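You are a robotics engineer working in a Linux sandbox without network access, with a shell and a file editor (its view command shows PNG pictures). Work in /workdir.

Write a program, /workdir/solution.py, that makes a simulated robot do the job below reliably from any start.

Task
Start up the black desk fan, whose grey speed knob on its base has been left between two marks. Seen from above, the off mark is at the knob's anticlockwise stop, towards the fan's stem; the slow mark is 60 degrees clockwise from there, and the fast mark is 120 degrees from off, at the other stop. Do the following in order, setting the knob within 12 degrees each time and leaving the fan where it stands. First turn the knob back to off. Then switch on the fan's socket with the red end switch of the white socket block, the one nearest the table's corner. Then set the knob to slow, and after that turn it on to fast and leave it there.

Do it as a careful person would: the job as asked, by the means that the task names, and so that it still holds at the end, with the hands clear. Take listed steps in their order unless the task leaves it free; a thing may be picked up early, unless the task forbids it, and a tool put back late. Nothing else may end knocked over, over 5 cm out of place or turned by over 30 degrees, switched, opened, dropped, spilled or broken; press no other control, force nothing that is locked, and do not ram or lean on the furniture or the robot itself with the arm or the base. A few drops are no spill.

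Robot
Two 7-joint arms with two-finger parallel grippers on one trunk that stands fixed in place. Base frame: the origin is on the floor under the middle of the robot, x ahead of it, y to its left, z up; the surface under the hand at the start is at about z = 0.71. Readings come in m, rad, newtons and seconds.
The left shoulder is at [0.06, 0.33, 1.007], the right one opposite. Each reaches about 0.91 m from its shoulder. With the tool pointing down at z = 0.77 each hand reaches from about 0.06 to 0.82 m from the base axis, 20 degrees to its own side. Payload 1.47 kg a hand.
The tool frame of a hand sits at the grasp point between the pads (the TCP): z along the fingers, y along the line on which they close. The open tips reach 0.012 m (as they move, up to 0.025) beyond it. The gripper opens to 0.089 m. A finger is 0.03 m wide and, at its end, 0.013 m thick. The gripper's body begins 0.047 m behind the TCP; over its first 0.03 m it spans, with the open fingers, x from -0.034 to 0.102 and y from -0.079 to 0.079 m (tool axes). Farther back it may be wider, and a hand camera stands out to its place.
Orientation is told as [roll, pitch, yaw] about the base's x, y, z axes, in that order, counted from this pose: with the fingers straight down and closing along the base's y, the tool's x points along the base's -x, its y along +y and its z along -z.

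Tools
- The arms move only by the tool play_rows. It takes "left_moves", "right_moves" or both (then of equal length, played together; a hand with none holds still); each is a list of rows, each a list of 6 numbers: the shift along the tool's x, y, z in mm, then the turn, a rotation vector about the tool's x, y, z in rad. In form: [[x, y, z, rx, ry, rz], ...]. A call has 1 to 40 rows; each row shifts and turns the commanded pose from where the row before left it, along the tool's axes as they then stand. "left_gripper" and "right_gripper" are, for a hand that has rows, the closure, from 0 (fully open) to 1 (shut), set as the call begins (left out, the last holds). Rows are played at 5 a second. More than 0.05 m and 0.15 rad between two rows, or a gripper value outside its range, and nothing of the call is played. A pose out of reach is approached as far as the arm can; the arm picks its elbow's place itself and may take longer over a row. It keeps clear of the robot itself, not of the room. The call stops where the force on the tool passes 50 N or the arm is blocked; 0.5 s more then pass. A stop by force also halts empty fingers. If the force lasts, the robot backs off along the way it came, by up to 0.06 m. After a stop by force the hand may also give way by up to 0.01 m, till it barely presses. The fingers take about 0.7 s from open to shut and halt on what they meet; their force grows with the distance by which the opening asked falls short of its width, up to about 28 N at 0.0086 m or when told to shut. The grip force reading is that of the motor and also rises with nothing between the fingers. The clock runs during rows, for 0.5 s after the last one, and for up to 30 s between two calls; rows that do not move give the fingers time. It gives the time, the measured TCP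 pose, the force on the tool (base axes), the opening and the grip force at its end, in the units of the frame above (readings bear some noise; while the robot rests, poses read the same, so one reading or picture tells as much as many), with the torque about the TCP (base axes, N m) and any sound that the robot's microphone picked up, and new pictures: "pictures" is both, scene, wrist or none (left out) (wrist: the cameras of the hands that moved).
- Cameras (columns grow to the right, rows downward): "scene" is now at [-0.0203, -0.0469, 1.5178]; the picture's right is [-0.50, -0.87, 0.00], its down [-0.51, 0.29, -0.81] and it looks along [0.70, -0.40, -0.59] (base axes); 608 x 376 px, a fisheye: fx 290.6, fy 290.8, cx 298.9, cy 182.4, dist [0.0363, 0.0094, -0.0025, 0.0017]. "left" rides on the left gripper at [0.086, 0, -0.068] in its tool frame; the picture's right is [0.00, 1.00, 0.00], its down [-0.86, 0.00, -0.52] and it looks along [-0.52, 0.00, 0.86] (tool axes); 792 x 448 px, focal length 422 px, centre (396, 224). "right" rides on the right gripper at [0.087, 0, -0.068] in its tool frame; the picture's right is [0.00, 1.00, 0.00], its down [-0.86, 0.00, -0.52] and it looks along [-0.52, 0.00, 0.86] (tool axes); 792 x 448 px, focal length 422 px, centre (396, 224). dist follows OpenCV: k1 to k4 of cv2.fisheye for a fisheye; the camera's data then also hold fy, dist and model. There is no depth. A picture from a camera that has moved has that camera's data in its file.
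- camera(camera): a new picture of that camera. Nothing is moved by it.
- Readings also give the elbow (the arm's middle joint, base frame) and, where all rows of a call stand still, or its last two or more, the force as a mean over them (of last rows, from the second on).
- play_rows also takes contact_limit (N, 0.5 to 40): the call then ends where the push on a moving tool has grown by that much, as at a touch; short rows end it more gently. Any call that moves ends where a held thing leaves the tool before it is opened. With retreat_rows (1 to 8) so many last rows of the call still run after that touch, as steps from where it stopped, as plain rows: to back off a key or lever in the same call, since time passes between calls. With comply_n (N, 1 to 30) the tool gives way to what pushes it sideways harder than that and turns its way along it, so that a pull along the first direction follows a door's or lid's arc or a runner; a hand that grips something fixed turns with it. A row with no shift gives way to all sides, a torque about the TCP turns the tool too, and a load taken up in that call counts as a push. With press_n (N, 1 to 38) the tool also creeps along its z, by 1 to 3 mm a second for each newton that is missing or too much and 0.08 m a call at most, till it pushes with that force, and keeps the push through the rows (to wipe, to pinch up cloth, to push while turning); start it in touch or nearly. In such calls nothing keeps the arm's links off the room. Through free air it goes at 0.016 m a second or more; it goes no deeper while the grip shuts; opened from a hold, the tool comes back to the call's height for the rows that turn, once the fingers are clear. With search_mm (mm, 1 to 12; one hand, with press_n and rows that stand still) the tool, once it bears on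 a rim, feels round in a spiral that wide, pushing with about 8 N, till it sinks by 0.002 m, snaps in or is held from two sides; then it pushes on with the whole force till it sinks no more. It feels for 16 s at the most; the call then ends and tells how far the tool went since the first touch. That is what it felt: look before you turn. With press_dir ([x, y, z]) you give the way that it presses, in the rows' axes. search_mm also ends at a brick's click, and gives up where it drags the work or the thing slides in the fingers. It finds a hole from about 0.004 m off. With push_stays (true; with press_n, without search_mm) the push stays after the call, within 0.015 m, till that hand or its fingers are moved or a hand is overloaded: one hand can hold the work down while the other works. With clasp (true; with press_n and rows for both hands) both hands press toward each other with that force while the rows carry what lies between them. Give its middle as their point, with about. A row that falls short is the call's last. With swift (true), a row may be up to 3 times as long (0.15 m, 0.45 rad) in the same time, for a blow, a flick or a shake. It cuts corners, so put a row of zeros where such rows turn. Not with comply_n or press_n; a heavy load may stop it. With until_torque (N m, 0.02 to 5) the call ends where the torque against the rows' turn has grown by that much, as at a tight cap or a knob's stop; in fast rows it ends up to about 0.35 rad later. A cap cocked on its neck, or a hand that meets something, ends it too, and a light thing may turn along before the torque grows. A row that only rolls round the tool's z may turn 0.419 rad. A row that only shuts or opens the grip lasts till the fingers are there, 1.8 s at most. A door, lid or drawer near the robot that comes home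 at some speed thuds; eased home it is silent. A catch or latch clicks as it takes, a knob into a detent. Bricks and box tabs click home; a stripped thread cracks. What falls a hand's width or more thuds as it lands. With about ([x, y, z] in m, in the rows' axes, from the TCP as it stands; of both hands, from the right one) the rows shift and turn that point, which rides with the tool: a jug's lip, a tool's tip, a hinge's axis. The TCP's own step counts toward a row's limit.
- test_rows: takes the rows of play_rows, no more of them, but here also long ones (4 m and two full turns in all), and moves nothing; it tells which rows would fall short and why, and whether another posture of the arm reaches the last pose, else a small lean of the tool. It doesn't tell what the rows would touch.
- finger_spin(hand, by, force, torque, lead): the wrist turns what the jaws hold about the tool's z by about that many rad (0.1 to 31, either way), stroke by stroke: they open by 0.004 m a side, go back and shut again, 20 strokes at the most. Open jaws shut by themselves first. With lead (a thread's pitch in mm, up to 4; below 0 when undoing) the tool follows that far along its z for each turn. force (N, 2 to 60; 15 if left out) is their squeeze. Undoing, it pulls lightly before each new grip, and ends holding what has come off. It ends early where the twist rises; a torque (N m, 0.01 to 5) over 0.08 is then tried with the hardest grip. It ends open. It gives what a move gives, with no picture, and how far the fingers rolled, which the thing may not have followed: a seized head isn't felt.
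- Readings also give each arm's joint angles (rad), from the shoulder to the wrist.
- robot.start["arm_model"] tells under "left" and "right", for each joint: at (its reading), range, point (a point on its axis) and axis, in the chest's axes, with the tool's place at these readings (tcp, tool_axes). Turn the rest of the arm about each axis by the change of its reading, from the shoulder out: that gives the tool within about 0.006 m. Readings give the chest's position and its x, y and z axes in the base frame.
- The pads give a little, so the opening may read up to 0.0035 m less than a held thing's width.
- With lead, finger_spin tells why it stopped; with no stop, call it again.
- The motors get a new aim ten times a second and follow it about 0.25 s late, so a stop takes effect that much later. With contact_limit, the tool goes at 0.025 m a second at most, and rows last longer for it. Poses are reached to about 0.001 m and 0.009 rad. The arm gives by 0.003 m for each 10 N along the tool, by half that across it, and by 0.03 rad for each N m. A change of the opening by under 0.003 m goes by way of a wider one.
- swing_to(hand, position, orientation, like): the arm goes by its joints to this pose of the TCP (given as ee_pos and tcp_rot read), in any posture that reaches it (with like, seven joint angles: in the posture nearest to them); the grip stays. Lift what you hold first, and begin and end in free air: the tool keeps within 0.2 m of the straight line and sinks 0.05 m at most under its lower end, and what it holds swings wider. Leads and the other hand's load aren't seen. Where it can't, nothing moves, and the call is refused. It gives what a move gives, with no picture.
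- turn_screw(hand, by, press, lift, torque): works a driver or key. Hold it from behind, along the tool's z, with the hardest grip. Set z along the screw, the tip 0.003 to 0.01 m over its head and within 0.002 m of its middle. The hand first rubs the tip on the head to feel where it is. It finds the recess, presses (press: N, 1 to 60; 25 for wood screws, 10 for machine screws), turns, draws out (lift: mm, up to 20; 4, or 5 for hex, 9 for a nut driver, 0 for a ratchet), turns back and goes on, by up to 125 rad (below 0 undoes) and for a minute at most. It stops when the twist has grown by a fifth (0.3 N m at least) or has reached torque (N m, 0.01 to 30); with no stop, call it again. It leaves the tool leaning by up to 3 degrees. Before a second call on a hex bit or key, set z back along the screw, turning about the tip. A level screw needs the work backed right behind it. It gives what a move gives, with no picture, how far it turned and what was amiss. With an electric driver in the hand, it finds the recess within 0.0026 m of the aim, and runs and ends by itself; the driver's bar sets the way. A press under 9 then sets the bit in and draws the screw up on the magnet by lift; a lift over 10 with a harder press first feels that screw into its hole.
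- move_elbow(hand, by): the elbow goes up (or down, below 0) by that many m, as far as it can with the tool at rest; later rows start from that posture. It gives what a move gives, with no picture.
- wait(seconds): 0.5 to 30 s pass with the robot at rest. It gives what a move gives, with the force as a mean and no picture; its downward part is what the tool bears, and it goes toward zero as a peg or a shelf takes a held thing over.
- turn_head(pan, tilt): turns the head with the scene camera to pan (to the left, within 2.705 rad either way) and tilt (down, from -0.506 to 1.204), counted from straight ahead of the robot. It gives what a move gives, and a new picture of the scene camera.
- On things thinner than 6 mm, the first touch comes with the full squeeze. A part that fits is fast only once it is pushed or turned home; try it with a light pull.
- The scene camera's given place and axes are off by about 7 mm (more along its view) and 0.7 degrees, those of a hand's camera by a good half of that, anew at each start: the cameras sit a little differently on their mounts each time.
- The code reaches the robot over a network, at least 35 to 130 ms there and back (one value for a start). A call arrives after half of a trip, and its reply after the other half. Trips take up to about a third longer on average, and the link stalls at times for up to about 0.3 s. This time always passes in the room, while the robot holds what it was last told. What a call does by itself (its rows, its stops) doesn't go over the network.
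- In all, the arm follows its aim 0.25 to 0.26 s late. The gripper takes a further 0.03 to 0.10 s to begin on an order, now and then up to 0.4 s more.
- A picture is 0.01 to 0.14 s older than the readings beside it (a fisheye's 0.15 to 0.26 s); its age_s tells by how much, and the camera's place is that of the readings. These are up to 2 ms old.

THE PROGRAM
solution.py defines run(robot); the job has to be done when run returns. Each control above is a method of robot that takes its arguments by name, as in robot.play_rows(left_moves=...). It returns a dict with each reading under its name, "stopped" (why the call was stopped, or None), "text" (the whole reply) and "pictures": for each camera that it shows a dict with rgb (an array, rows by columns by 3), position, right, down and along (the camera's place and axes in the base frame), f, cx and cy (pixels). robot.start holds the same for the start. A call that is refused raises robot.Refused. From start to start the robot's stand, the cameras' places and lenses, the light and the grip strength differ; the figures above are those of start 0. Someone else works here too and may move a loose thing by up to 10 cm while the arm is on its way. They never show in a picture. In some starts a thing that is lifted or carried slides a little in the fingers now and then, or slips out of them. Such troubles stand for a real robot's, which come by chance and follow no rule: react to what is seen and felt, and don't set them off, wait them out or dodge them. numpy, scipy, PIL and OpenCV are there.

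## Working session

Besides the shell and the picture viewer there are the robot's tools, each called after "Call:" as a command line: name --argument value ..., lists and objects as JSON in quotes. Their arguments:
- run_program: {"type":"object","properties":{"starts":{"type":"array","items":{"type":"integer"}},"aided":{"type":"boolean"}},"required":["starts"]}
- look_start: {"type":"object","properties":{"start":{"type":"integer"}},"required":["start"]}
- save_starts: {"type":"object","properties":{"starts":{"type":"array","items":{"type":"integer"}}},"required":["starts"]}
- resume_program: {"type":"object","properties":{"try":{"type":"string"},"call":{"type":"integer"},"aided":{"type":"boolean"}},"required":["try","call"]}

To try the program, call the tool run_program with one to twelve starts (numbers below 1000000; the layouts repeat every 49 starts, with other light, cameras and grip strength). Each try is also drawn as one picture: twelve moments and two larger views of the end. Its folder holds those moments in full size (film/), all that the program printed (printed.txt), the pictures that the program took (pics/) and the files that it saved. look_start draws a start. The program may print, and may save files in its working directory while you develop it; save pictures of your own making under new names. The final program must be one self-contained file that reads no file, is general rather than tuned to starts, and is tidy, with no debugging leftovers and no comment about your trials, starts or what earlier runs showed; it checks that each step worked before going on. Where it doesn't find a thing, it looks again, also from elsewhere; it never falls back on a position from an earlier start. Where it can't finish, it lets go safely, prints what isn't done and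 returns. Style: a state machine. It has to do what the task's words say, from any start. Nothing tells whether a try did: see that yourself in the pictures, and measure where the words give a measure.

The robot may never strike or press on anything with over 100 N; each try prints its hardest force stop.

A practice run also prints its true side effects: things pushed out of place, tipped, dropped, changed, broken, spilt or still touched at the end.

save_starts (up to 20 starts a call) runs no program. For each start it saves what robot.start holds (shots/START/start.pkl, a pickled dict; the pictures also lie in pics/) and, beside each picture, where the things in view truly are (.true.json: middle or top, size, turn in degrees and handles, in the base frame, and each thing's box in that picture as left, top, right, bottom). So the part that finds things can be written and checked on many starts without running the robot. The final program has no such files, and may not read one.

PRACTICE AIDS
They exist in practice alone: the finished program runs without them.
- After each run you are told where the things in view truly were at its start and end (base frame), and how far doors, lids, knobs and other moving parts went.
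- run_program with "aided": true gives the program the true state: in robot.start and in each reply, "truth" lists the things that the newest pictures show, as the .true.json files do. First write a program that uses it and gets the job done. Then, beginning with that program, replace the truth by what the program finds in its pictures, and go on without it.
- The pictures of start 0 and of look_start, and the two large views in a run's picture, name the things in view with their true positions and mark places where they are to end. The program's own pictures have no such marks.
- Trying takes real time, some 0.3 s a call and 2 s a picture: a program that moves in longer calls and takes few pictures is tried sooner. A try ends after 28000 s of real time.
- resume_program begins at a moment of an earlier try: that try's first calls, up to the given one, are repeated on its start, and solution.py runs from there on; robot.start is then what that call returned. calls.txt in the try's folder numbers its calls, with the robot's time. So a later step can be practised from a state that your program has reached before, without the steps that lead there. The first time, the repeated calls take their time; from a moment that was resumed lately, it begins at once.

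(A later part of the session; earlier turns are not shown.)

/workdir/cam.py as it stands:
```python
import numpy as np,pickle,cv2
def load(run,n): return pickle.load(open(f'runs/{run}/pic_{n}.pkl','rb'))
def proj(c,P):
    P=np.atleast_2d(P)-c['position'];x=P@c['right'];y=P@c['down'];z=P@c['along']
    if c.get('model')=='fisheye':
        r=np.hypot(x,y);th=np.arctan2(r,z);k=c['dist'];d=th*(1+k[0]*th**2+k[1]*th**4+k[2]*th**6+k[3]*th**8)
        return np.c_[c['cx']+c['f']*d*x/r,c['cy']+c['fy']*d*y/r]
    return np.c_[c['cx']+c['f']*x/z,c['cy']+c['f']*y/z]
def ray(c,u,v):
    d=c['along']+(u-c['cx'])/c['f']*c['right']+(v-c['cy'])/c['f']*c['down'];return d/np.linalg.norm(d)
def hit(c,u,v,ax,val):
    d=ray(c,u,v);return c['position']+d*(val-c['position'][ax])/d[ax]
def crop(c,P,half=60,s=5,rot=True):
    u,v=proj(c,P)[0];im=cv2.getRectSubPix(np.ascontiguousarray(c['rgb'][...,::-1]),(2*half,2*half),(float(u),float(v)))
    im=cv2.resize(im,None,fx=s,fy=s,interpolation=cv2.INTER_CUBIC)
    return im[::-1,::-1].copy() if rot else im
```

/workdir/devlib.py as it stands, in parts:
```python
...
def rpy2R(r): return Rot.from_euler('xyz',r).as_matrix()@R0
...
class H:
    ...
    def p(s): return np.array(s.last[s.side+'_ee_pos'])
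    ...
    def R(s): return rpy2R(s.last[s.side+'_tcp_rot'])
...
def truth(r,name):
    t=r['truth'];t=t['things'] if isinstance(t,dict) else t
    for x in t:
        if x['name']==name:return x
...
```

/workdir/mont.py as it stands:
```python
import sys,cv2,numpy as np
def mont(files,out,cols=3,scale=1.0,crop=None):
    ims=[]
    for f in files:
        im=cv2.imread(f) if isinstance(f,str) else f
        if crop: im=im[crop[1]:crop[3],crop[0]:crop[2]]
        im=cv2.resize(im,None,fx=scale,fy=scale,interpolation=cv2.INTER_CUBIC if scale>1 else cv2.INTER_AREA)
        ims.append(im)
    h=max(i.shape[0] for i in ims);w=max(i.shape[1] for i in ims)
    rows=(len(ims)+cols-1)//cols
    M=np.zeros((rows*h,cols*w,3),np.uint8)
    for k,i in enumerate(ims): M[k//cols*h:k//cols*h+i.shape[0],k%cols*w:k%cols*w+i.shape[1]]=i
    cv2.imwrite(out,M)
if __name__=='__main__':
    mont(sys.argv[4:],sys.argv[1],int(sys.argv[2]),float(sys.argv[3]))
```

View /workdir/v/b.png

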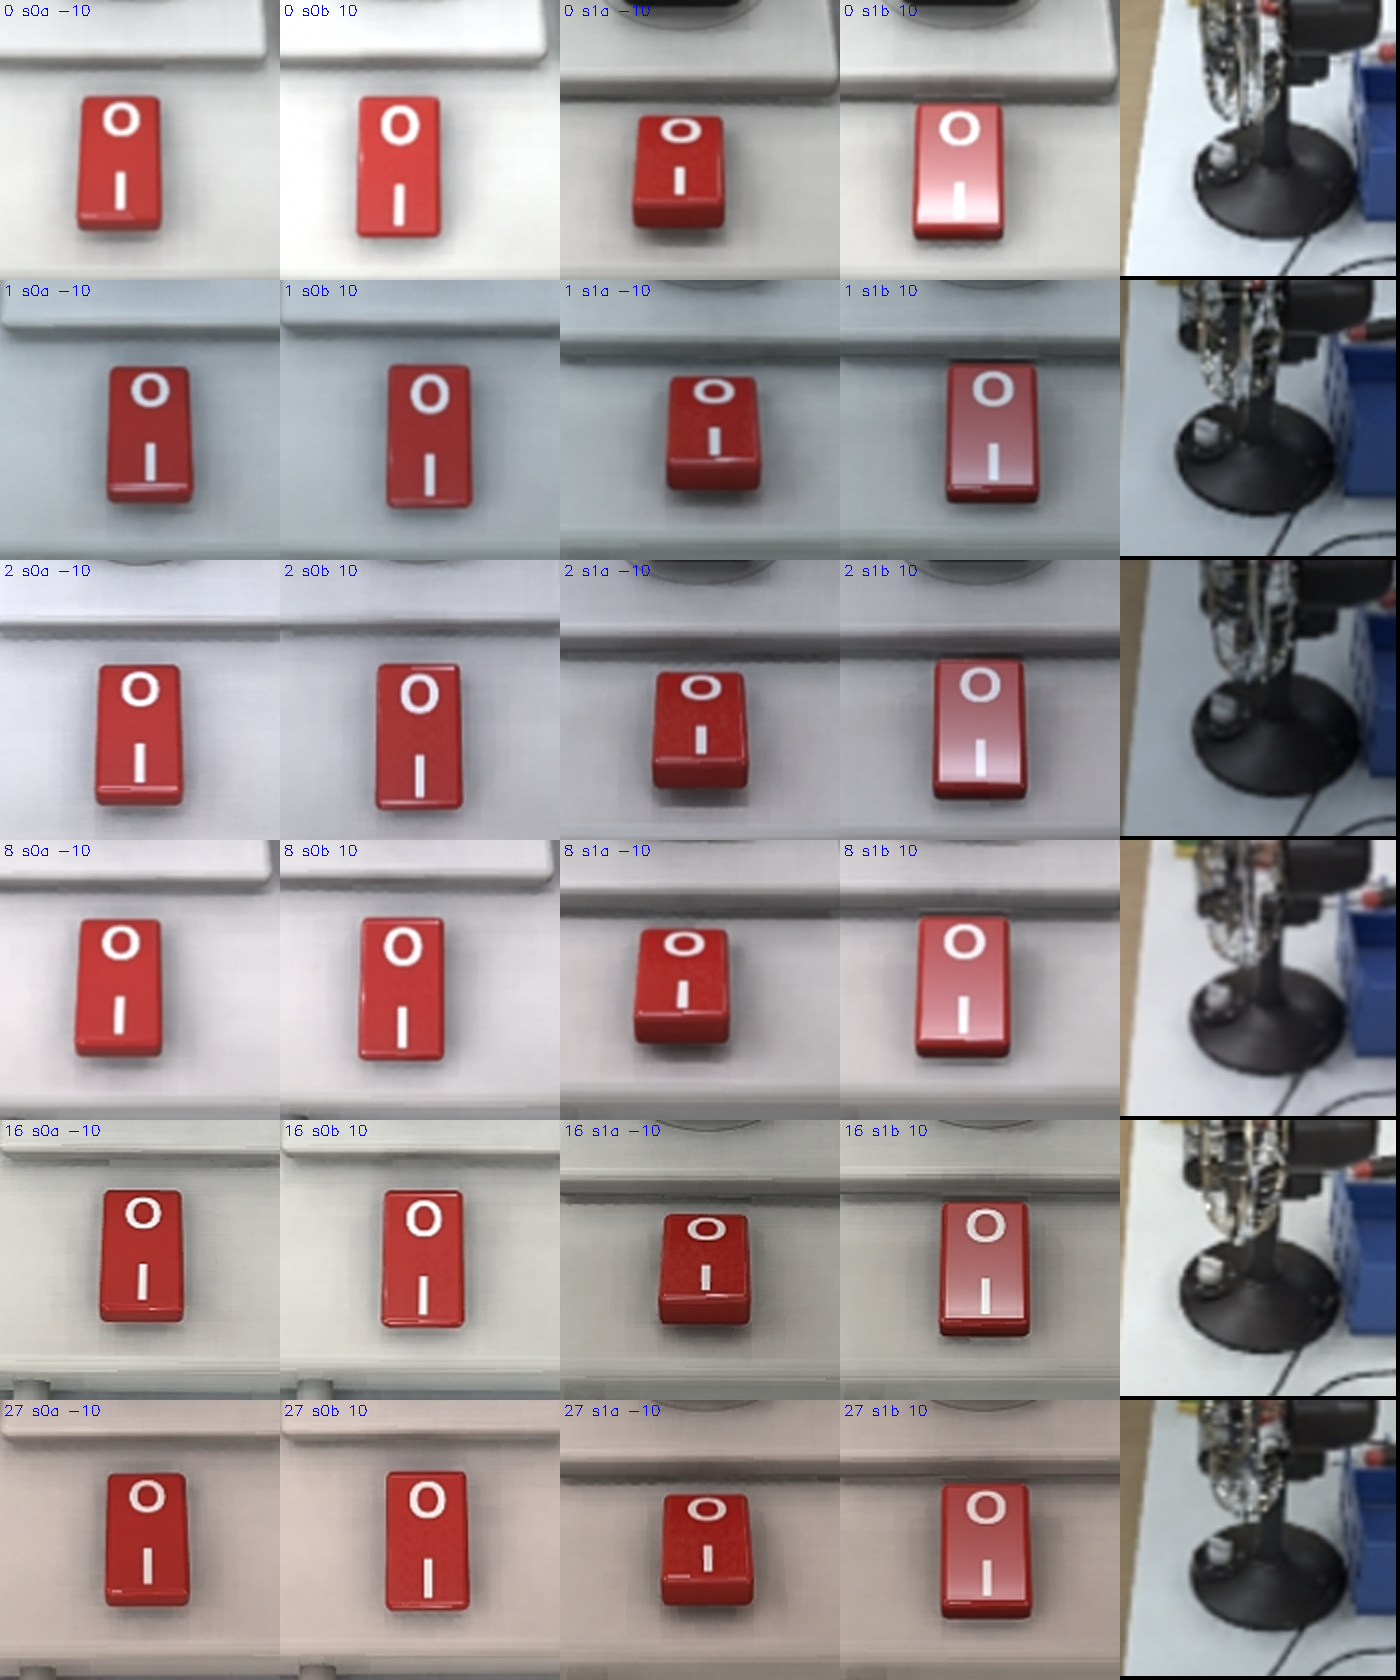

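View /workdir/v/a.png

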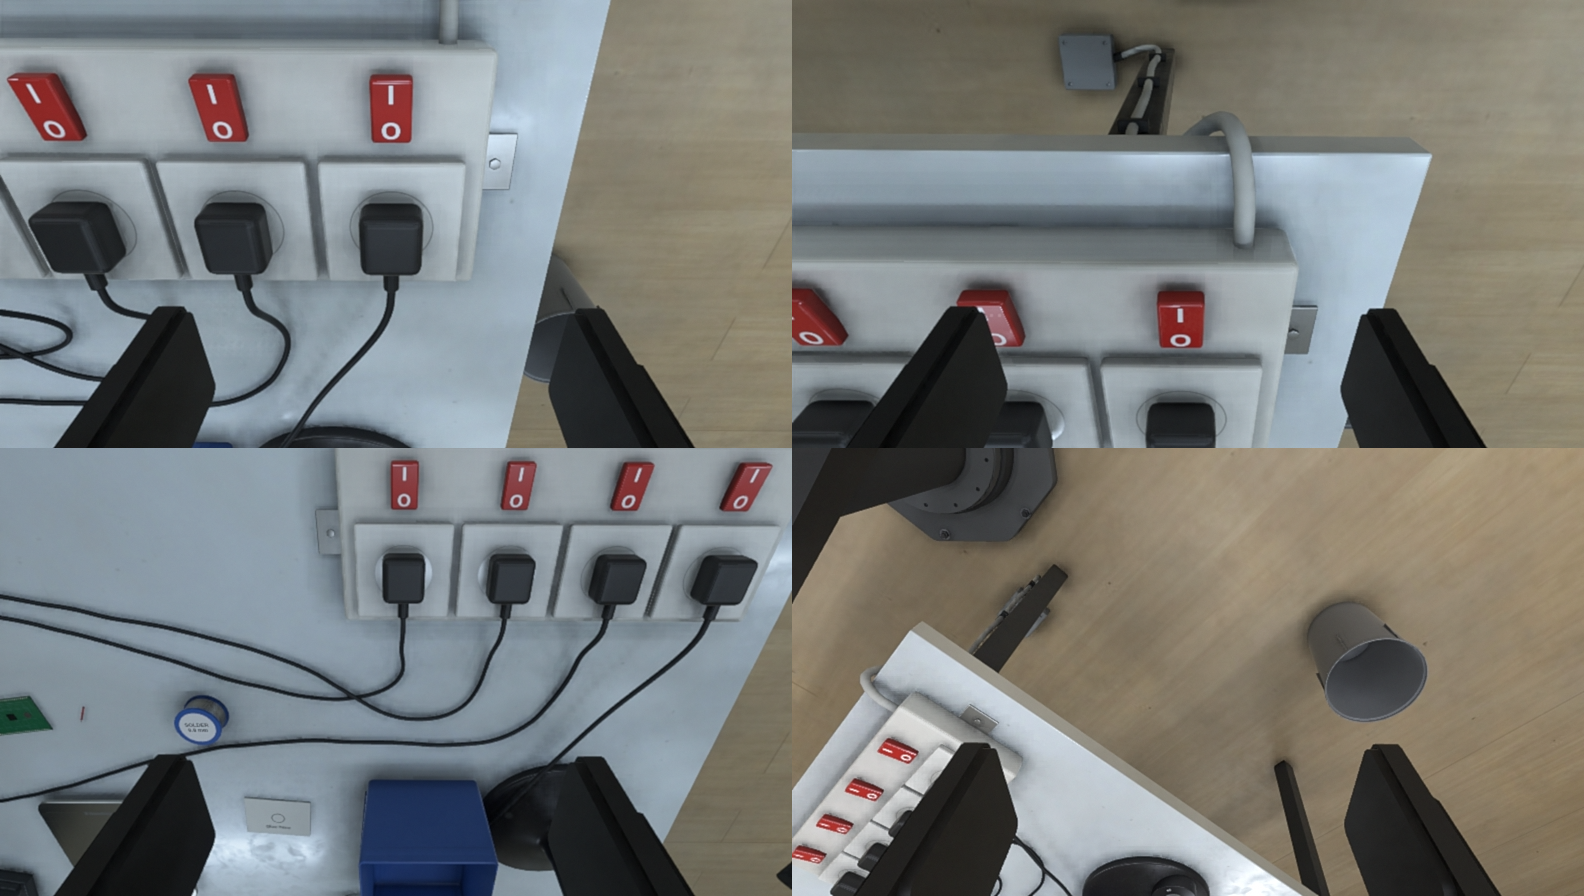

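```bash
cd /workdir && cat > vis.py <<'E'
import cv2
import numpy as np
from scipy.spatial.transform import Rotation

UP = np.array([0.0, 0.0, 1.0])
TOOL_DOWN = np.diag([-1.0, 1.0, -1.0])


class View:
    def __init__(self, picture, mount=np.zeros(6)):
        self.picture = picture
        axes = np.c_[picture["right"], picture["down"], picture["along"]]
        self.axes = axes @ Rotation.from_rotvec(mount[3:]).as_matrix()
        self.position = picture["position"] + axes @ mount[:3]
        self.rgb = cv2.GaussianBlur(picture["rgb"].astype(np.float32), (0, 0), 0.6)
        self.light = self.rgb.mean(axis=2)
        self.light /= np.percentile(self.light, 90)
        self.red = (self.rgb[..., 0] - self.rgb[..., 1:].max(axis=2)) / (self.rgb[..., 0] + 30)

    def project(self, points):
        lens = self.picture
        local = (np.asarray(points) - self.position) @ self.axes
        side, depth = local[..., :2], local[..., 2:]
        if lens.get("model") == "fisheye":
            radius = np.linalg.norm(side, axis=-1, keepdims=True) + 1e-9
            angle = np.arctan2(radius, depth)
            flat = side / radius * angle * np.polyval([*lens["dist"][::-1], 1], angle**2)
        else:
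            flat = side / np.maximum(depth, 1e-3)
        return flat * [lens["f"], lens.get("fy", lens["f"])] + [lens["cx"], lens["cy"]]


def sample(image, pixels, outside=np.nan):
    return cv2.remap(image, pixels.astype(np.float32), None, cv2.INTER_LINEAR, borderValue=(outside,) * 3)


def ring(radius, height, count=48):
    angle = np.linspace(0, 2 * np.pi, count, endpoint=False)
    return np.c_[radius * np.cos(angle), radius * np.sin(angle), np.full(count, height)]


def slab(half_x, half_y, height):
    return np.array([[x * half_x, y * half_y, height] for x in (-1, 1) for y in (-1, 1)])


def spin(degrees):
    return Rotation.from_euler("z", degrees, degrees=True).as_matrix()


def outline(view, parts):
    """Points along the visible outline of convex parts: blend weights of the corners, normals, contrasts."""
    corners = view.project(np.vstack([p[0] for p in parts]))
    starts = np.cumsum([0] + [len(p[0]) for p in parts])
    hulls = [a + cv2.convexHull(corners[a:b].astype(np.float32), returnPoints=False).ravel() for a, b in zip(starts, starts[1:])]
    blends, normals, signs, owner = [], [], [], []
    for k, (hull, (_, sign, spacing, covers)) in enumerate(zip(hulls, parts)):
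        if not sign:
            continue
        after = np.roll(hull, -1)
        sides = corners[after] - corners[hull]
        length = np.linalg.norm(sides, axis=1)
        run = np.r_[0, np.cumsum(length)]
        at = np.arange(spacing / 2, min(run[-1], 3000), spacing)
        side = np.searchsorted(run, at) - 1
        share = (at - run[side]) / length[side]
        blend = np.zeros((len(at), len(corners)))
        blend[np.arange(len(at)), hull[side]] = 1 - share
        blend[np.arange(len(at)), after[side]] = share
        pixels = blend @ corners
        seen = np.all((pixels > 3) & (pixels < np.array(view.light.shape[::-1]) - 4), axis=1)
        for other in covers:
            polygon = corners[hulls[other]].astype(np.float32)
            seen &= [cv2.pointPolygonTest(polygon, tuple(p), True) < -1.5 for p in pixels]
        blends.append(blend[seen])
        normals.append((sides[side][:, ::-1] * [1, -1] / length[side, None])[seen] * -sign)
        owner.append(np.full(seen.sum(), k))
    return np.vstack(blends), np.vstack(normals), np.concatenate(owner)


def find_edges(image, pixels, normals, reach):
    """How far along each normal the picture rises most steeply, and how steeply."""
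    steps = np.arange(-reach - 1, reach + 1.1, 0.5)
    profile = sample(image, pixels[:, None] + steps[:, None] * normals[:, None])
    slope = np.nan_to_num(profile[:, 2:] - profile[:, :-2])
    best = 1 + np.argmax((slope * (1 - 0.5 * (steps[1:-1] / reach) ** 2))[:, 1:-1], axis=1)
    a, b, c = (slope[np.arange(len(best)), best + k] for k in (-1, 0, 1))
    nudge = np.clip(0.5 * (a - c) / np.minimum(a - 2 * b + c, -1e-6), -1, 1)
    return steps[best + 1] + 0.5 * nudge, b


def fit_outline(views, channel, shape, guess, spread, reaches, faint=0.02):
    state, spread = np.array(guess, float), np.array(spread, float)
    for reach in reaches:
        parts = shape(state)
        nudged = [np.vstack([p[0] for p in shape(state + 0.01 * step)]) for step in np.diag(spread)]
        rows, misses, strengths, owners = [], [], [], []
        for view in views:
            blend, normals, owner = outline(view, parts)
            if not len(blend):
                return state, np.zeros(len(parts))
            pixels = blend @ view.project(np.vstack([p[0] for p in parts]))
            miss, strength = find_edges(getattr(view, channel), pixels, normals, reach)
            rows.append(np.array([np.sum((blend @ view.project(c) - pixels) * normals, axis=1) for c in nudged]).T / 0.01)
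            misses.append(miss)
            strengths.append(strength)
            owners.append(owner)
        rows, miss, strength, owner = np.vstack(rows), np.concatenate(misses), np.concatenate(strengths), np.concatenate(owners)
        trust = np.clip(strength / faint - 1, 0, 1)
        step = np.zeros(len(state))
        for width in np.geomspace(reach, max(0.5, reach / 6), 6):
            weight = trust / (1 + ((miss - rows @ step) / width) ** 2) ** 2 / max(1, reach / 2) ** 2
            step = np.linalg.solve(rows.T @ (rows * weight[:, None]) + np.eye(len(state)),
                                   rows.T @ (weight * miss) - (state - guess) / spread)
        state = state + step * spread
    hit = trust * (np.abs(miss - rows @ step) < 1.2)
    return state, np.array([hit[owner == k].sum() / max(8, (owner == k).sum()) for k in range(len(parts))])
E
cat > z3.py <<'E'
import pickle,cv2,numpy as np
from mont import mont
ims=[]
for s in (0,5):
  st=pickle.load(open(f'shots/{s}/start.pkl','rb'))
  for c in ('left','right'):
    im=st['pictures'][c]['rgb'][...,::-1][290:448].astype(float)
    im=(255*(im/255)**.5).astype(np.uint8)
    ims.append(np.hstack([im[:,40:250],im[:,540:750]]))
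mont(ims,'v/a.png',1,3.0)
print({k:v for k,v in st['pictures']['left'].items() if k!='rgb'},{k:v for k,v in st['pictures']['scene'].items() if k!='rgb'})
E
python3 z3.py
```

```text
{'position': array([0.264 , 0.175 , 1.1822]), 'right': array([-6.e-04,  1.e+00,  9.e-04]), 'down': array([8.564e-01, 1.000e-04, 5.162e-01]), 'along': array([ 0.5162,  0.001 , -0.8564]), 'f': 422.5, 'cx': 396.0, 'cy': 224.0, 'age_s': 0.031} {'position': array([-0.0333,  0.0275,  1.4859]), 'right': array([ 0.3717, -0.9283,  0.    ]), 'down': array([-0.7817, -0.313 , -0.5395]), 'along': array([ 0.5008,  0.2005, -0.842 ]), 'f': 290.6, 'cx': 298.9, 'cy': 182.4, 'fy': 290.8, 'dist': array([ 0.0363,  0.0094, -0.0025,  0.0017]), 'model': 'fisheye', 'age_s': 0.204}
```

View /workdir/v/a.png

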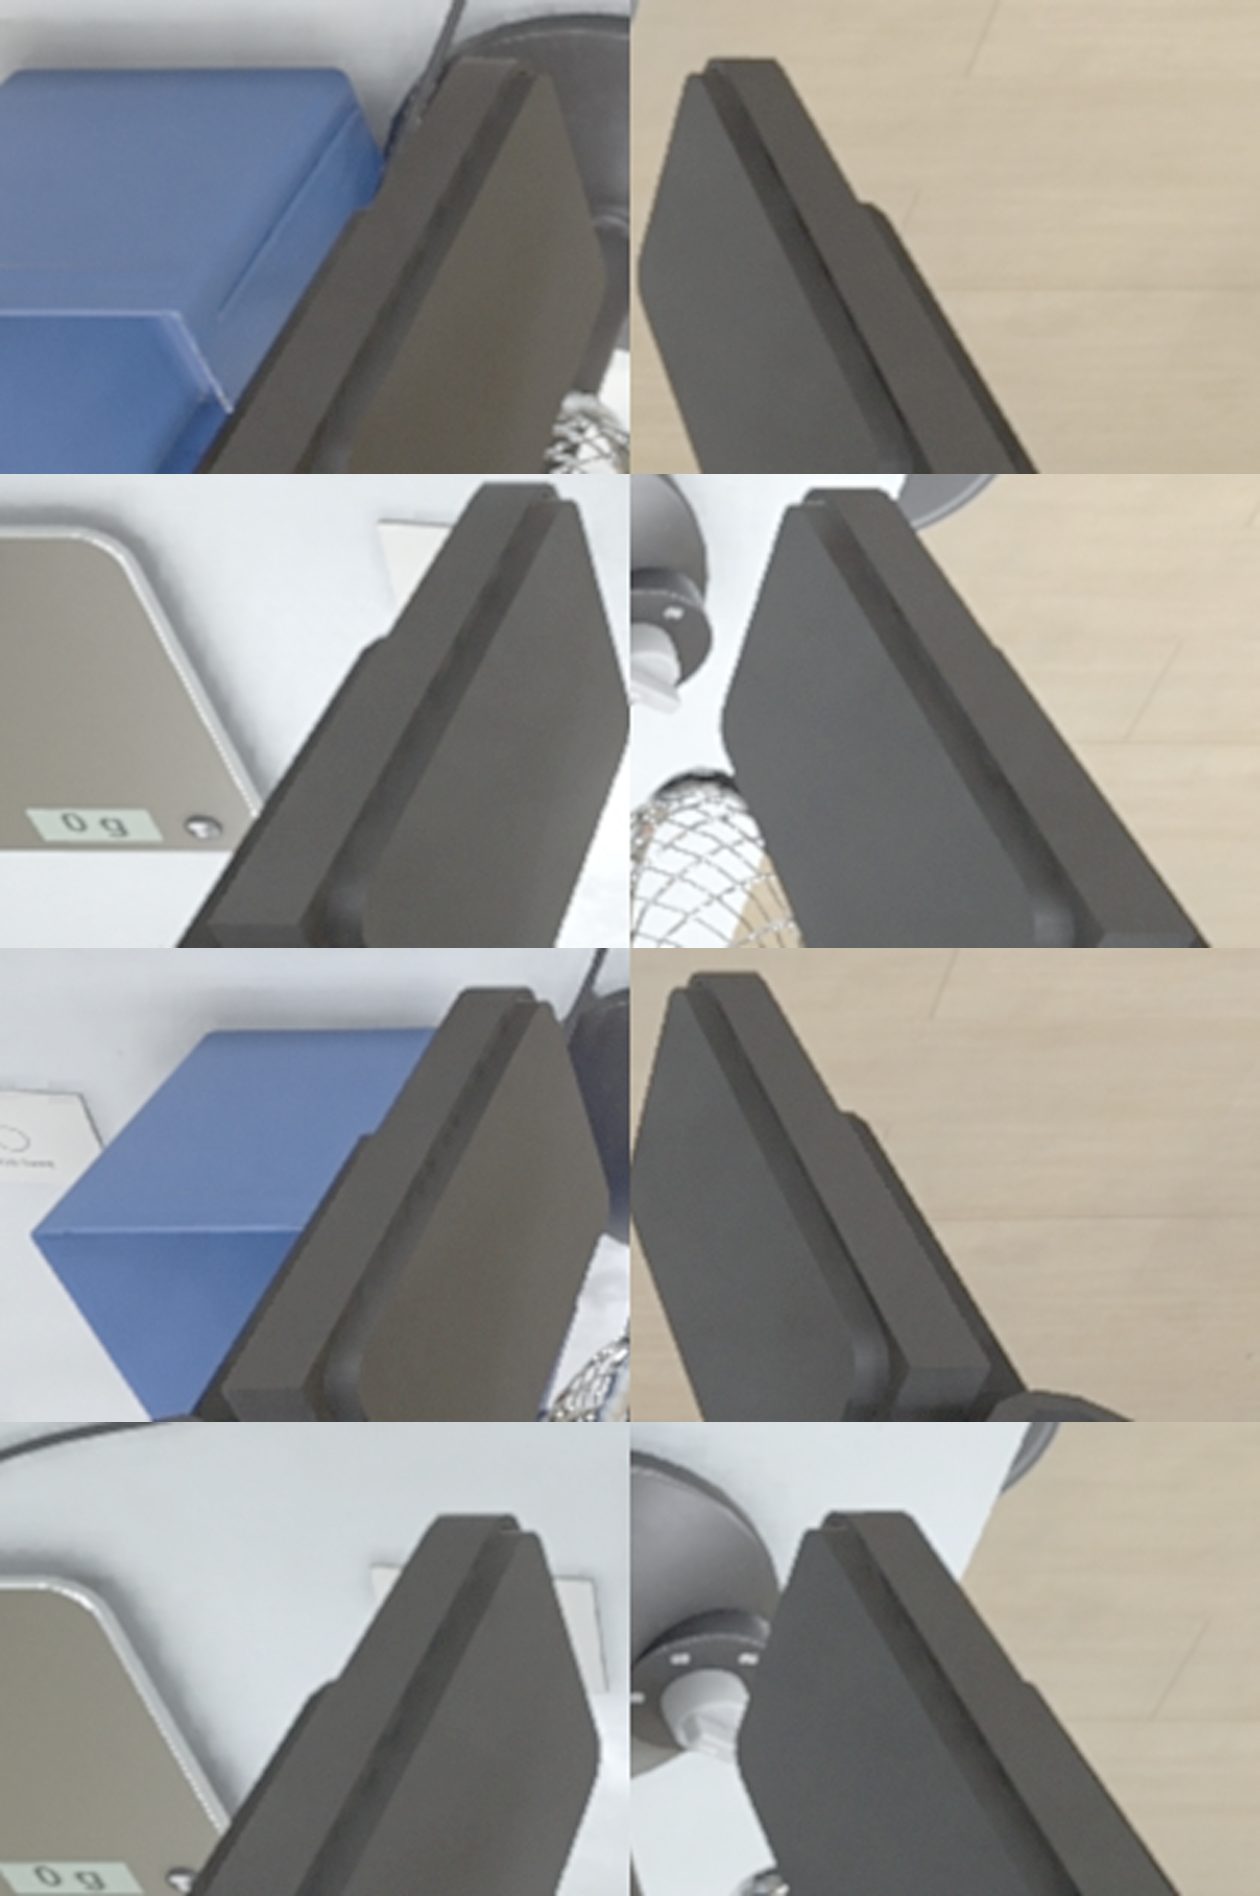

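```bash
cd /workdir && cat > joint.py <<'E'
import pickle,sys,numpy as np,cv2
from vis import *
from devlib import rpy2R,truth
from cam import load
np.set_printoptions(precision=4,suppress=True,linewidth=200)
def box(hx,y0,y1,z0,z1): return np.array([[x*hx,y,z] for x in (-1,1) for y in (y0,y1) for z in (z0,z1)])
G0=dict(pad_x=.0135,pad_y0=0.,pad_z=.011,pl_x=.015,pl_y0=.003,pl_y1=.008,pl_z=.012,bk_x=.012,bk_y1=.012,bk_z=-.005,
        b_r0=.105,b_r1=.105,b_h=.010,b_off=.067,k_r0=.0155,k_r1=.014,k_h0=0.001,k_h1=.014,f_l=.0143,f_w=.004,f_h1=.024,f_l2=.0135,f_w2=.003,f_h2=.025,
        r_l=.016,r_w=.01,r_top=.008,r_bot=0.)
names=list(G0)
def fingers(g,p,R,gap):
    out=[]
    for s in (1,-1):
        h=gap/2;k=len(out)
        for hx,y0,y1,z,cov in ((g['pad_x'],g['pad_y0'],g['pl_y0']+.001,g['pad_z'],(1,2)),(g['pl_x'],g['pl_y0'],g['pl_y1'],g['pl_z'],(0,2)),(g['bk_x'],g['pl_y0'],g['bk_y1'],g['bk_z'],(0,1))):
            out.append((box(hx,s*(h+y0),s*(h+y1),-.045,z)@R.T+p,-1,3,[k+c for c in cov]))
    return out
def fan(g,K,yaw,ang):
    c=K-spin(yaw)[:,0]*g['b_off']-[0,0,.036]
    base=np.vstack([ring(g['b_r0'],0,96),ring(g['b_r1'],g['b_h'],96),ring(.03,.034)])+c
    cyl=np.vstack([ring(g['k_r0'],g['k_h0']),ring(g['k_r1'],g['k_h1'])])+K
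    fin=np.vstack([slab(g['f_l'],g['f_w'],.015),slab(g['f_l'],g['f_w'],g['f_h1']),slab(g['f_l2'],g['f_w2'],g['f_h2'])])@spin(yaw+180-ang).T+K
    stem=np.vstack([ring(.022,.03,16),ring(.022,.2,16)])+c
    ped=np.vstack([ring(.034,-.02,24),ring(.034,0,24)])+K
    return [(base,-1,4,[1,2,3,4]),(cyl,1,1.5,[2]),(fin,1,1.5,[1]),(stem,0,0,[]),(ped,0,0,[])]
def rocker(g,P,yaw,tilt):
    Q=spin(yaw)@Rotation.from_euler('y',-tilt,degrees=True).as_matrix()
    return [(np.vstack([slab(g['r_l'],g['r_w'],g['r_top']),slab(g['r_l'],g['r_w'],g['r_bot'])])@Q.T+P,1,2,[])]
obs=[];keys={}
def add(key,pic,ch,f,name): obs.append((keys.setdefault(key,len(keys)),pic,ch,f,name))
if __name__=='__main__':
  for s in range(49):
    st=pickle.load(open(f'shots/{s}/start.pkl','rb'))
    for c in ('left','right'):
        p=np.array(st[c+'_ee_pos']);R=rpy2R(st[c+'_tcp_rot'])
        add((s,c),st['pictures'][c],'light',lambda g,p=p,R=R:fingers(g,p,R,.089),'start')
  for s in (0,1,2,8,16,27):
    for n in 'fl far v0 v1 v2 v3 v4 p1 p2 p3 p4 fr s0a s0b s1a s1b'.split():
        d=load(f'010_start{s}',n);c='right' if n[0]=='s' or n=='fr' else 'left'
        if n in('fl','fr','v0','s0a'): add((s,c),d['pic'],'light',lambda g,d=d:fingers(g,d['p'],d['R'],.089),n+'f')
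        if n[0] in 'vp' or n=='far':
            t=truth(d,'desk fan speed dial');K=np.array(t['pivot']);K[1]=np.floor(K[1]*20)/20+.0055
            add((s,c),d['pic'],'light',lambda g,K=K,a=t['now']:fan(g,K,90,a),n)
        if n[0]=='s':
            t=truth(d,'fourth socket switch');P=np.array(t['pivot'])
            add((s,c),d['pic'],'red',lambda g,P=P,a=t['now']:rocker(g,P,0,a),n)
  MS=np.array([.0022]*3+[.004]*3);GS=.002
  g=np.array([G0[k] for k in names]);g00=g.copy();M=np.zeros((len(keys),6));ng=len(g)
  views=[View(o[1]) for o in obs]
  def setm(v,m):
    pc=v.picture;ax=np.c_[pc['right'],pc['down'],pc['along']];v.axes=ax@Rotation.from_rotvec(m[3:]).as_matrix();v.position=pc['position']+ax@m[:3]
  for reach in (16,12,8,5,3,3,2,2,2):
    data=[]
    for (k,pic,ch,f,nm),v in zip(obs,views):
        setm(v,M[k]);parts=f(dict(zip(names,g)));bl,nr,own=outline(v,parts);C=np.vstack([p[0] for p in parts]);px=bl@v.project(C)
        r=reach if nm[0]!='v' and nm!='far' else min(reach,8)
        miss,st=find_edges(getattr(v,ch),px,nr,r);J=np.zeros((len(px),ng+6))
        for i in range(ng):
            g2=g.copy();g2[i]+=GS*.01;C2=np.vstack([p[0] for p in f(dict(zip(names,g2)))])
            if np.any(C2!=C):J[:,i]=np.sum((bl@v.project(C2)-px)*nr,1)/.01
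        for i in range(6):
            m=M[k].copy();m[i]+=MS[i]*.01;setm(v,m);J[:,ng+i]=np.sum((bl@v.project(C)-px)*nr,1)/.01
        setm(v,M[k]);data.append((np.r_[np.arange(ng),ng+6*k+np.arange(6)],J,miss,np.clip(st/.02-1,0,1),own))
    N=ng+6*len(keys);step=np.zeros(N)
    for width in np.geomspace(reach,max(.5,reach/6),6):
        A=np.eye(N);b=-np.r_[(g-g00)/GS,(M/MS).ravel()]
        for ix,J,miss,tr,_ in data:
            w=tr/(1+((miss-J@step[ix])/width)**2)**2/max(1,reach/2)**2*.3
            A[np.ix_(ix,ix)]+=J.T@(J*w[:,None]);b[ix]+=J.T@(w*miss)
        step=np.linalg.solve(A,b)
    g=g+step[:ng]*GS;M+=step[ng:].reshape(-1,6)*MS
    print(reach,'inl',np.mean([np.mean(np.abs(m-J@step[ix])<.7) for ix,J,m,_,_ in data]))
  print({k:round(float(v),4) for k,v in zip(names,g)});print(M.mean(0),M.std(0))
  for k in keys:
    if k[0] in (0,1,2,8,16,27):print(k,M[keys[k]]*1000)
  for o,(ix,J,m,tr,own) in zip(obs,data):
    if o[4]!='start' and o[0] in (0,1,2,3): print(o[0],o[4],[(int((own==k).sum()),round(float(np.mean(np.abs(m-J@step[ix])[own==k]<.7)),2),round(float(np.median((m-J@step[ix])[own==k])),2)) for k in np.unique(own)])
  pickle.dump((dict(zip(names,g)),{k:M[i] for k,i in keys.items()}),open('geo.pkl','wb'))
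E
time python3 joint.py
```

```text
16 inl 0.3587762093589189
12 inl 0.4665899726180674
8 inl 0.5200902026141926
5 inl 0.5664585672614373
3 inl 0.6025156244012693
3 inl 0.6204991563992828
2 inl 0.6508633960940098
2 inl 0.6590702975607162
2 inl 0.6618218417573065
{'pad_x': 0.0134, 'pad_y0': -0.0004, 'pad_z': 0.0119, 'pl_x': 0.0162, 'pl_y0': 0.0004, 'pl_y1': 0.0065, 'pl_z': 0.0107, 'bk_x': 0.0088, 'bk_y1': 0.013, 'bk_z': 0.0001, 'b_r0': 0.1036, 'b_r1': 0.1034, 'b_h': 0.0123, 'b_off': 0.0645, 'k_r0': 0.0162, 'k_r1': 0.0149, 'k_h0': 0.0003, 'k_h1': 0.0142, 'f_l': 0.0149, 'f_w': 0.0036, 'f_h1': 0.0246, 'f_l2': 0.0134, 'f_w2': 0.0029, 'f_h2': 0.0259, 'r_l': 0.0175, 'r_w': 0.0107, 'r_top': 0.0059, 'r_bot': -0.0012}
[ 0.0001 -0.0002 -0.      0.0001  0.0002  0.0001] [0.0018 0.0021 0.0027 0.0014 0.0022 0.0026]
(0, 'left') [ 1.5736 -2.8373 -4.9878 -2.2085  0.9481  2.704 ]
(0, 'right') [-3.4591  2.6882  2.3197 -5.1178 -7.8971 -2.1754]
(1, 'left') [ 1.7584  2.2396  4.9457 -3.7219  1.5754 -4.2516]
(1, 'right') [ 3.0825  1.0693  6.6958  3.6879 -1.833  -4.1761]
(2, 'left') [-2.0339 -0.3702 -1.4342 -2.3469  8.567   2.3411]
(2, 'right') [ 0.1519  1.0198 -0.9796 -5.5736 -0.5335 -1.9554]
(8, 'left') [-0.4381 -3.1266  3.318   0.8938  8.2773  5.8767]
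(8, 'right') [-3.0711 -1.4162  6.6856  0.8354 -5.6146 -5.0846]
(16, 'left') [ 1.0015 -2.0016 -3.125  -3.7759 -2.4671 -0.7291]
(16, 'right') [-0.7881 -1.7815 -1.3559  3.1237  7.8164 -3.8116]
(27, 'left') [ 2.5123 -1.557  -0.4016 -2.5802  4.2136  4.5807]
(27, 'right') [ 1.655  -1.5354 -0.0337  1.5353 -0.0366  3.6391]
0 flf [(26, 0.04, 1.26), (29, 0.24, -1.0), (33, 0.0, -1.03), (27, 0.81, -0.32), (30, 0.6, 0.48), (32, 0.59, 0.67)]
0 far [(102, 0.7, -0.2), (38, 0.74, -0.29), (29, 0.76, -0.2)]
0 v0f [(27, 0.26, 0.18), (30, 0.1, -2.38), (32, 0.06, -2.5), (26, 0.19, 1.42), (30, 0.03, 2.54), (32, 0.0, 2.55)]
0 v0 [(144, 0.27, -0.47), (55, 0.22, -0.72), (43, 0.23, 0.72)]
0 v1 [(144, 0.62, -0.02), (62, 0.32, -0.7), (28, 0.61, 0.38)]
0 v2 [(145, 0.64, -0.12), (56, 0.91, -0.17), (42, 0.93, -0.09)]
0 v3 [(144, 0.63, -0.23), (54, 0.63, -0.5), (43, 1.0, 0.11)]
0 v4 [(145, 0.72, -0.1), (63, 0.83, -0.14), (28, 1.0, -0.29)]
0 p1 [(221, 0.31, 0.02), (115, 0.26, 0.79), (81, 0.46, -0.7)]
0 p2 [(212, 0.49, 0.13), (124, 0.87, -0.26), (69, 0.65, 0.25)]
0 p3 [(217, 0.48, 0.38), (110, 0.45, -0.62), (88, 0.53, 0.31)]
0 p4 [(211, 0.53, 0.23), (106, 0.88, 0.34), (87, 0.68, -0.58)]
1 frf [(29, 0.59, -0.5), (33, 0.06, -1.71), (39, 0.0, -1.9), (29, 0.86, -0.31), (31, 0.03, -2.0), (40, 0.0, -2.0)]
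1 s0af [(29, 1.0, 0.12), (32, 1.0, 0.04), (37, 1.0, -0.07), (29, 0.97, -0.26), (31, 0.94, 0.18), (38, 0.89, 0.36)]
1 s0a [(108, 0.84, 0.43)]
1 s0b [(111, 0.93, 0.21)]
1 s1a [(100, 0.78, 0.41)]
1 s1b [(114, 0.72, 0.12)]
2 flf [(30, 0.1, -1.03), (33, 0.67, 0.17), (37, 1.0, 0.18), (29, 0.97, -0.46), (34, 0.62, -0.5), (38, 0.82, -0.35)]
2 far [(103, 0.89, -0.2), (39, 0.77, -0.42), (30, 1.0, 0.15)]
2 v0f [(30, 0.07, -1.98), (33, 0.64, -0.35), (38, 0.97, -0.24), (30, 0.47, -0.67), (34, 0.03, -2.1), (38, 0.0, -2.43)]
2 v0 [(149, 0.56, 0.07), (57, 0.89, 0.17), (44, 0.66, -0.58)]
2 v1 [(149, 0.64, -0.1), (65, 0.97, -0.1), (29, 0.93, -0.44)]
2 v2 [(149, 0.72, -0.24), (55, 0.67, -0.43), (44, 0.82, 0.35)]
2 v3 [(149, 0.58, -0.06), (59, 0.97, -0.0), (40, 0.97, -0.43)]
2 v4 [(149, 0.71, -0.18), (77, 0.87, -0.12), (24, 0.96, -0.21)]
2 p1 [(237, 0.51, 0.37), (123, 0.91, 0.01), (84, 0.88, 0.13)]
2 p2 [(160, 0.39, -0.02), (131, 0.48, -0.4), (79, 0.43, 0.62)]
2 p3 [(167, 0.47, 0.22), (117, 0.64, 0.23), (98, 0.54, 0.01)]
2 p4 [(189, 0.49, 0.22), (116, 0.95, -0.09), (95, 0.83, 0.34)]
3 frf [(30, 0.2, -1.85), (33, 0.03, 0.96), (32, 0.31, 0.84), (30, 0.9, 0.35), (34, 0.03, -2.57)]
3 s0af [(29, 1.0, 0.13), (33, 0.94, 0.21), (30, 1.0, -0.04), (30, 0.9, -0.38), (35, 0.74, 0.16), (31, 0.9, -0.33)]
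3 s0a [(109, 0.87, 0.33)]
3 s0b [(112, 0.91, -0.05)]
3 s1a [(101, 0.74, 0.21)]
3 s1b [(116, 0.72, 0.11)]
real	0m49.240s
user	0m45.901s
sys	0m3.250s
```

```bash
cd /workdir && cat > z4.py <<'E'
import pickle,numpy as np
from devlib import *
for c in ('left','right'):
    A=[]
    for s in range(49):
        st=pickle.load(open(f'shots/{s}/start.pkl','rb'));p=np.array(st[c+'_ee_pos']);R=rpy2R(st[c+'_tcp_rot']);pc=st['pictures'][c]
        ax=R.T@np.c_[pc['right'],pc['down'],pc['along']]
        A.append(np.r_[R.T@(pc['position']-p),ax[:,0],ax[:,2],pc['f'],pc['cx'],pc['cy'],st[c+'_finger_gap']])
    A=np.array(A);print(c,A.mean(0),'\n',A.std(0))
E
python3 z4.py
```

```text
left [  0.0865  -0.0001  -0.0679   0.0004   1.      -0.0002  -0.5172   0.0004   0.8559 422.5    396.     224.       0.0888] 
 [0.0003 0.0003 0.0002 0.0011 0.     0.0009 0.0008 0.0011 0.0005 0.     0.     0.     0.0001]
right [  0.0867   0.      -0.0677   0.0002   1.      -0.0001  -0.5171   0.0002   0.8559 422.5    396.     224.       0.0888] 
 [0.0004 0.0004 0.0002 0.001  0.     0.0009 0.0009 0.001  0.0005 0.     0.     0.     0.0002]
```

```bash
cd /workdir && python3 - <<'E'
s=open('joint.py').read()
s=s.replace("obs=[];keys={}","""AX=np.c_[[0,1,0],np.cross([-.5171,0,.8559],[0,1,0]),[-.5171,0,.8559]]
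def tool(pc):
    R=np.c_[pc['right'],pc['down'],pc['along']]@AX.T;return pc['position']-R@[.0866,0,-.0678],R
obs=[];keys={}""")
s=s.replace("p=np.array(st[c+'_ee_pos']);R=rpy2R(st[c+'_tcp_rot'])","p,R=tool(st['pictures'][c])")
s=s.replace("fingers(g,d['p'],d['R'],.089)","fingers(g,*tool(d['pic']),.089)")
# per-picture nuisance shift for world objects
s=s.replace("views=[View(o[1]) for o in obs]","views=[View(o[1]) for o in obs];wd=[i for i,o in enumerate(obs) if o[4]!='start' and o[4][-1]!='f'];NU=np.zeros((len(obs),3));NS=.0004")
s=s.replace("for (k,pic,ch,f,nm),v in zip(obs,views):","for oi,((k,pic,ch,f,nm),v) in enumerate(zip(obs,views)):\n        nu=np.r_[NU[oi],0,0,0]")
s=s.replace("setm(v,M[k]);parts","setm(v,M[k]+nu);parts").replace("m=M[k].copy()","m=M[k]+nu")
s=s.replace("setm(v,M[k]);data.append((np.r_[np.arange(ng),ng+6*k+np.arange(6)],J,","ix=np.r_[np.arange(ng),ng+6*k+np.arange(6)]\n        if oi in wd: ix=np.r_[ix,ng+6*len(keys)+3*oi+np.arange(3)];J=np.c_[J,J[:,ng:ng+3]*NS/MS[0]]\n        data.append((ix,J,")
s=s.replace("N=ng+6*len(keys);","N0=ng+6*len(keys);N=N0+3*len(obs);").replace("(M/MS).ravel()]","(M/MS).ravel(),NU.ravel()/NS]").replace("M+=step[ng:].reshape(-1,6)*MS","M+=step[ng:N0].reshape(-1,6)*MS;NU+=step[N0:].reshape(-1,3)*NS")
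s=s.replace("(16,12,8,5,3,3,2,2,2)","(16,12,8,5,3,3,2,2,2,2,2,2)").replace("  for k in keys:\n","  print('nu',NU[wd].std(0))\n  for k in keys:\n")
open('joint.py','w').write(s)
E
time python3 joint.py
```

```text
16 inl 0.38593370071346983
12 inl 0.5229301306010586
8 inl 0.5836094403495448
5 inl 0.6420334075837639
3 inl 0.6835034799999924
3 inl 0.6885449097055969
2 inl 0.721549909919648
2 inl 0.7238489211022162
2 inl 0.7258376646408533
2 inl 0.7254992764293907
2 inl 0.7283500158547986
2 inl 0.7268973414145536
{'pad_x': 0.0147, 'pad_y0': -0.0, 'pad_z': 0.0128, 'pl_x': 0.0161, 'pl_y0': 0.003, 'pl_y1': 0.0067, 'pl_z': 0.0112, 'bk_x': 0.0084, 'bk_y1': 0.0133, 'bk_z': 0.0016, 'b_r0': 0.1032, 'b_r1': 0.1032, 'b_h': 0.0124, 'b_off': 0.0645, 'k_r0': 0.0162, 'k_r1': 0.0149, 'k_h0': 0.0005, 'k_h1': 0.0143, 'f_l': 0.0148, 'f_w': 0.0037, 'f_h1': 0.0249, 'f_l2': 0.013, 'f_w2': 0.003, 'f_h2': 0.0259, 'r_l': 0.0175, 'r_w': 0.0108, 'r_top': 0.0056, 'r_bot': -0.0018}
[ 0.0001 -0.0003  0.0001 -0.0001  0.0003  0.0001] [0.0017 0.0021 0.0027 0.0015 0.0026 0.0025]
nu [0.0002 0.0002 0.0001]
(0, 'left') [ 1.3531 -2.8072 -4.6539 -2.6945  1.9194  4.2845]
(0, 'right') [-2.8344  2.358   2.5186 -5.176  -8.6696 -2.6751]
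(1, 'left') [ 1.5817  2.5738  5.2025 -3.1317  2.2828 -2.7836]
(1, 'right') [ 0.5639 -0.7774  2.8246 -1.461   8.997  -0.4047]
(2, 'left') [-1.9491  0.2292 -1.5342 -0.6727  7.6331 -1.2735]
(2, 'right') [ 0.1747  0.5283 -1.0575 -6.9598 -0.8313 -1.7299]
(8, 'left') [-0.1797 -2.8786  3.9767  1.1528  6.7043  3.5589]
(8, 'right') [ -1.0662  -3.2512   4.0728  -5.4802 -14.0409  -8.8903]
(16, 'left') [ 0.6344 -1.7027 -2.964  -3.5294 -1.0227 -1.4461]
(16, 'right') [ 0.6644 -1.7451 -1.1686  3.7821  1.4493 -6.0666]
(27, 'left') [ 2.1473 -1.16    0.226  -2.0303  4.9581  5.1294]
(27, 'right') [ 2.693  -2.2439 -0.0034 -0.2228 -3.3988  4.7536]
0 flf [(51, 0.71, -0.06), (23, 1.0, -0.06), (34, 0.94, 0.12), (51, 0.78, 0.02), (23, 0.87, -0.07), (34, 0.94, 0.02)]
0 far [(102, 0.8, -0.16), (38, 0.74, -0.48), (29, 0.79, -0.08)]
0 v0f [(51, 0.67, -0.08), (23, 0.96, -0.18), (34, 0.97, 0.06), (51, 0.22, -1.27), (23, 0.96, -0.12), (34, 0.97, 0.02)]
0 v0 [(144, 0.54, -0.15), (55, 0.62, -0.47), (43, 0.81, 0.1)]
0 v1 [(144, 0.77, -0.14), (62, 0.5, -0.41), (29, 0.79, 0.13)]
0 v2 [(145, 0.69, -0.03), (55, 0.76, -0.26), (42, 0.95, 0.02)]
0 v3 [(144, 0.72, -0.14), (55, 0.87, -0.23), (43, 1.0, 0.03)]
0 v4 [(145, 0.7, -0.02), (63, 0.78, -0.09), (28, 1.0, -0.23)]
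0 p1 [(220, 0.54, 0.24), (115, 0.93, -0.08), (80, 0.97, -0.1)]
0 p2 [(212, 0.54, 0.05), (124, 0.88, -0.07), (69, 0.94, -0.02)]
0 p3 [(217, 0.53, 0.19), (110, 0.85, -0.06), (88, 0.86, -0.09)]
0 p4 [(211, 0.55, 0.29), (105, 0.95, -0.04), (88, 0.76, -0.19)]
1 frf [(58, 0.78, -0.04), (25, 1.0, 0.09), (39, 0.9, 0.02), (57, 0.91, -0.22), (25, 0.92, -0.14), (40, 1.0, -0.03)]
1 s0af [(58, 0.91, 0.03), (25, 1.0, -0.11), (39, 0.95, -0.13), (57, 0.88, -0.09), (25, 0.96, -0.1), (40, 1.0, -0.06)]
1 s0a [(108, 0.69, 0.37)]
1 s0b [(111, 0.86, 0.08)]
1 s1a [(101, 0.69, 0.32)]
1 s1b [(114, 0.72, 0.18)]
2 flf [(57, 0.89, 0.08), (26, 1.0, 0.15), (38, 0.97, 0.12), (57, 0.84, -0.1), (26, 0.81, -0.09), (39, 0.95, -0.09)]
2 far [(103, 0.86, -0.12), (38, 0.76, -0.41), (30, 1.0, 0.1)]
2 v0f [(57, 0.84, 0.11), (25, 0.96, -0.06), (38, 0.95, -0.01), (57, 0.47, -0.51), (26, 0.96, -0.09), (39, 0.9, -0.42)]
2 v0 [(149, 0.71, -0.06), (57, 0.96, -0.12), (44, 1.0, -0.17)]
2 v1 [(149, 0.75, -0.08), (65, 0.97, -0.12), (29, 0.93, -0.34)]
2 v2 [(149, 0.73, -0.19), (55, 0.96, -0.25), (44, 0.89, -0.05)]
2 v3 [(149, 0.68, -0.12), (59, 1.0, -0.14), (40, 1.0, -0.16)]
2 v4 [(149, 0.71, -0.09), (77, 0.92, -0.17), (24, 1.0, -0.44)]
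2 p1 [(237, 0.49, 0.28), (122, 0.92, 0.04), (83, 0.92, 0.04)]
2 p2 [(159, 0.43, 0.11), (130, 0.76, 0.09), (79, 0.92, 0.15)]
2 p3 [(168, 0.49, 0.09), (117, 0.76, 0.04), (97, 0.87, -0.07)]
2 p4 [(189, 0.48, 0.1), (115, 0.96, -0.02), (95, 0.91, 0.11)]
3 frf [(53, 0.38, 0.44), (25, 0.96, 0.09), (33, 0.94, -0.08), (53, 0.25, -0.61), (25, 0.8, -0.35), (33, 0.03, -2.49)]
3 s0af [(53, 0.4, 0.94), (25, 0.92, 0.15), (33, 0.94, -0.06), (53, 0.11, -0.91), (25, 0.84, -0.25), (33, 0.12, -2.49)]
3 s0a [(108, 0.59, 0.06)]
3 s0b [(110, 0.67, -0.02)]
3 s1a [(100, 0.75, -0.09)]
3 s1b [(114, 0.76, -0.1)]
real	1m6.197s
user	1m3.366s
sys	0m2.992s
```

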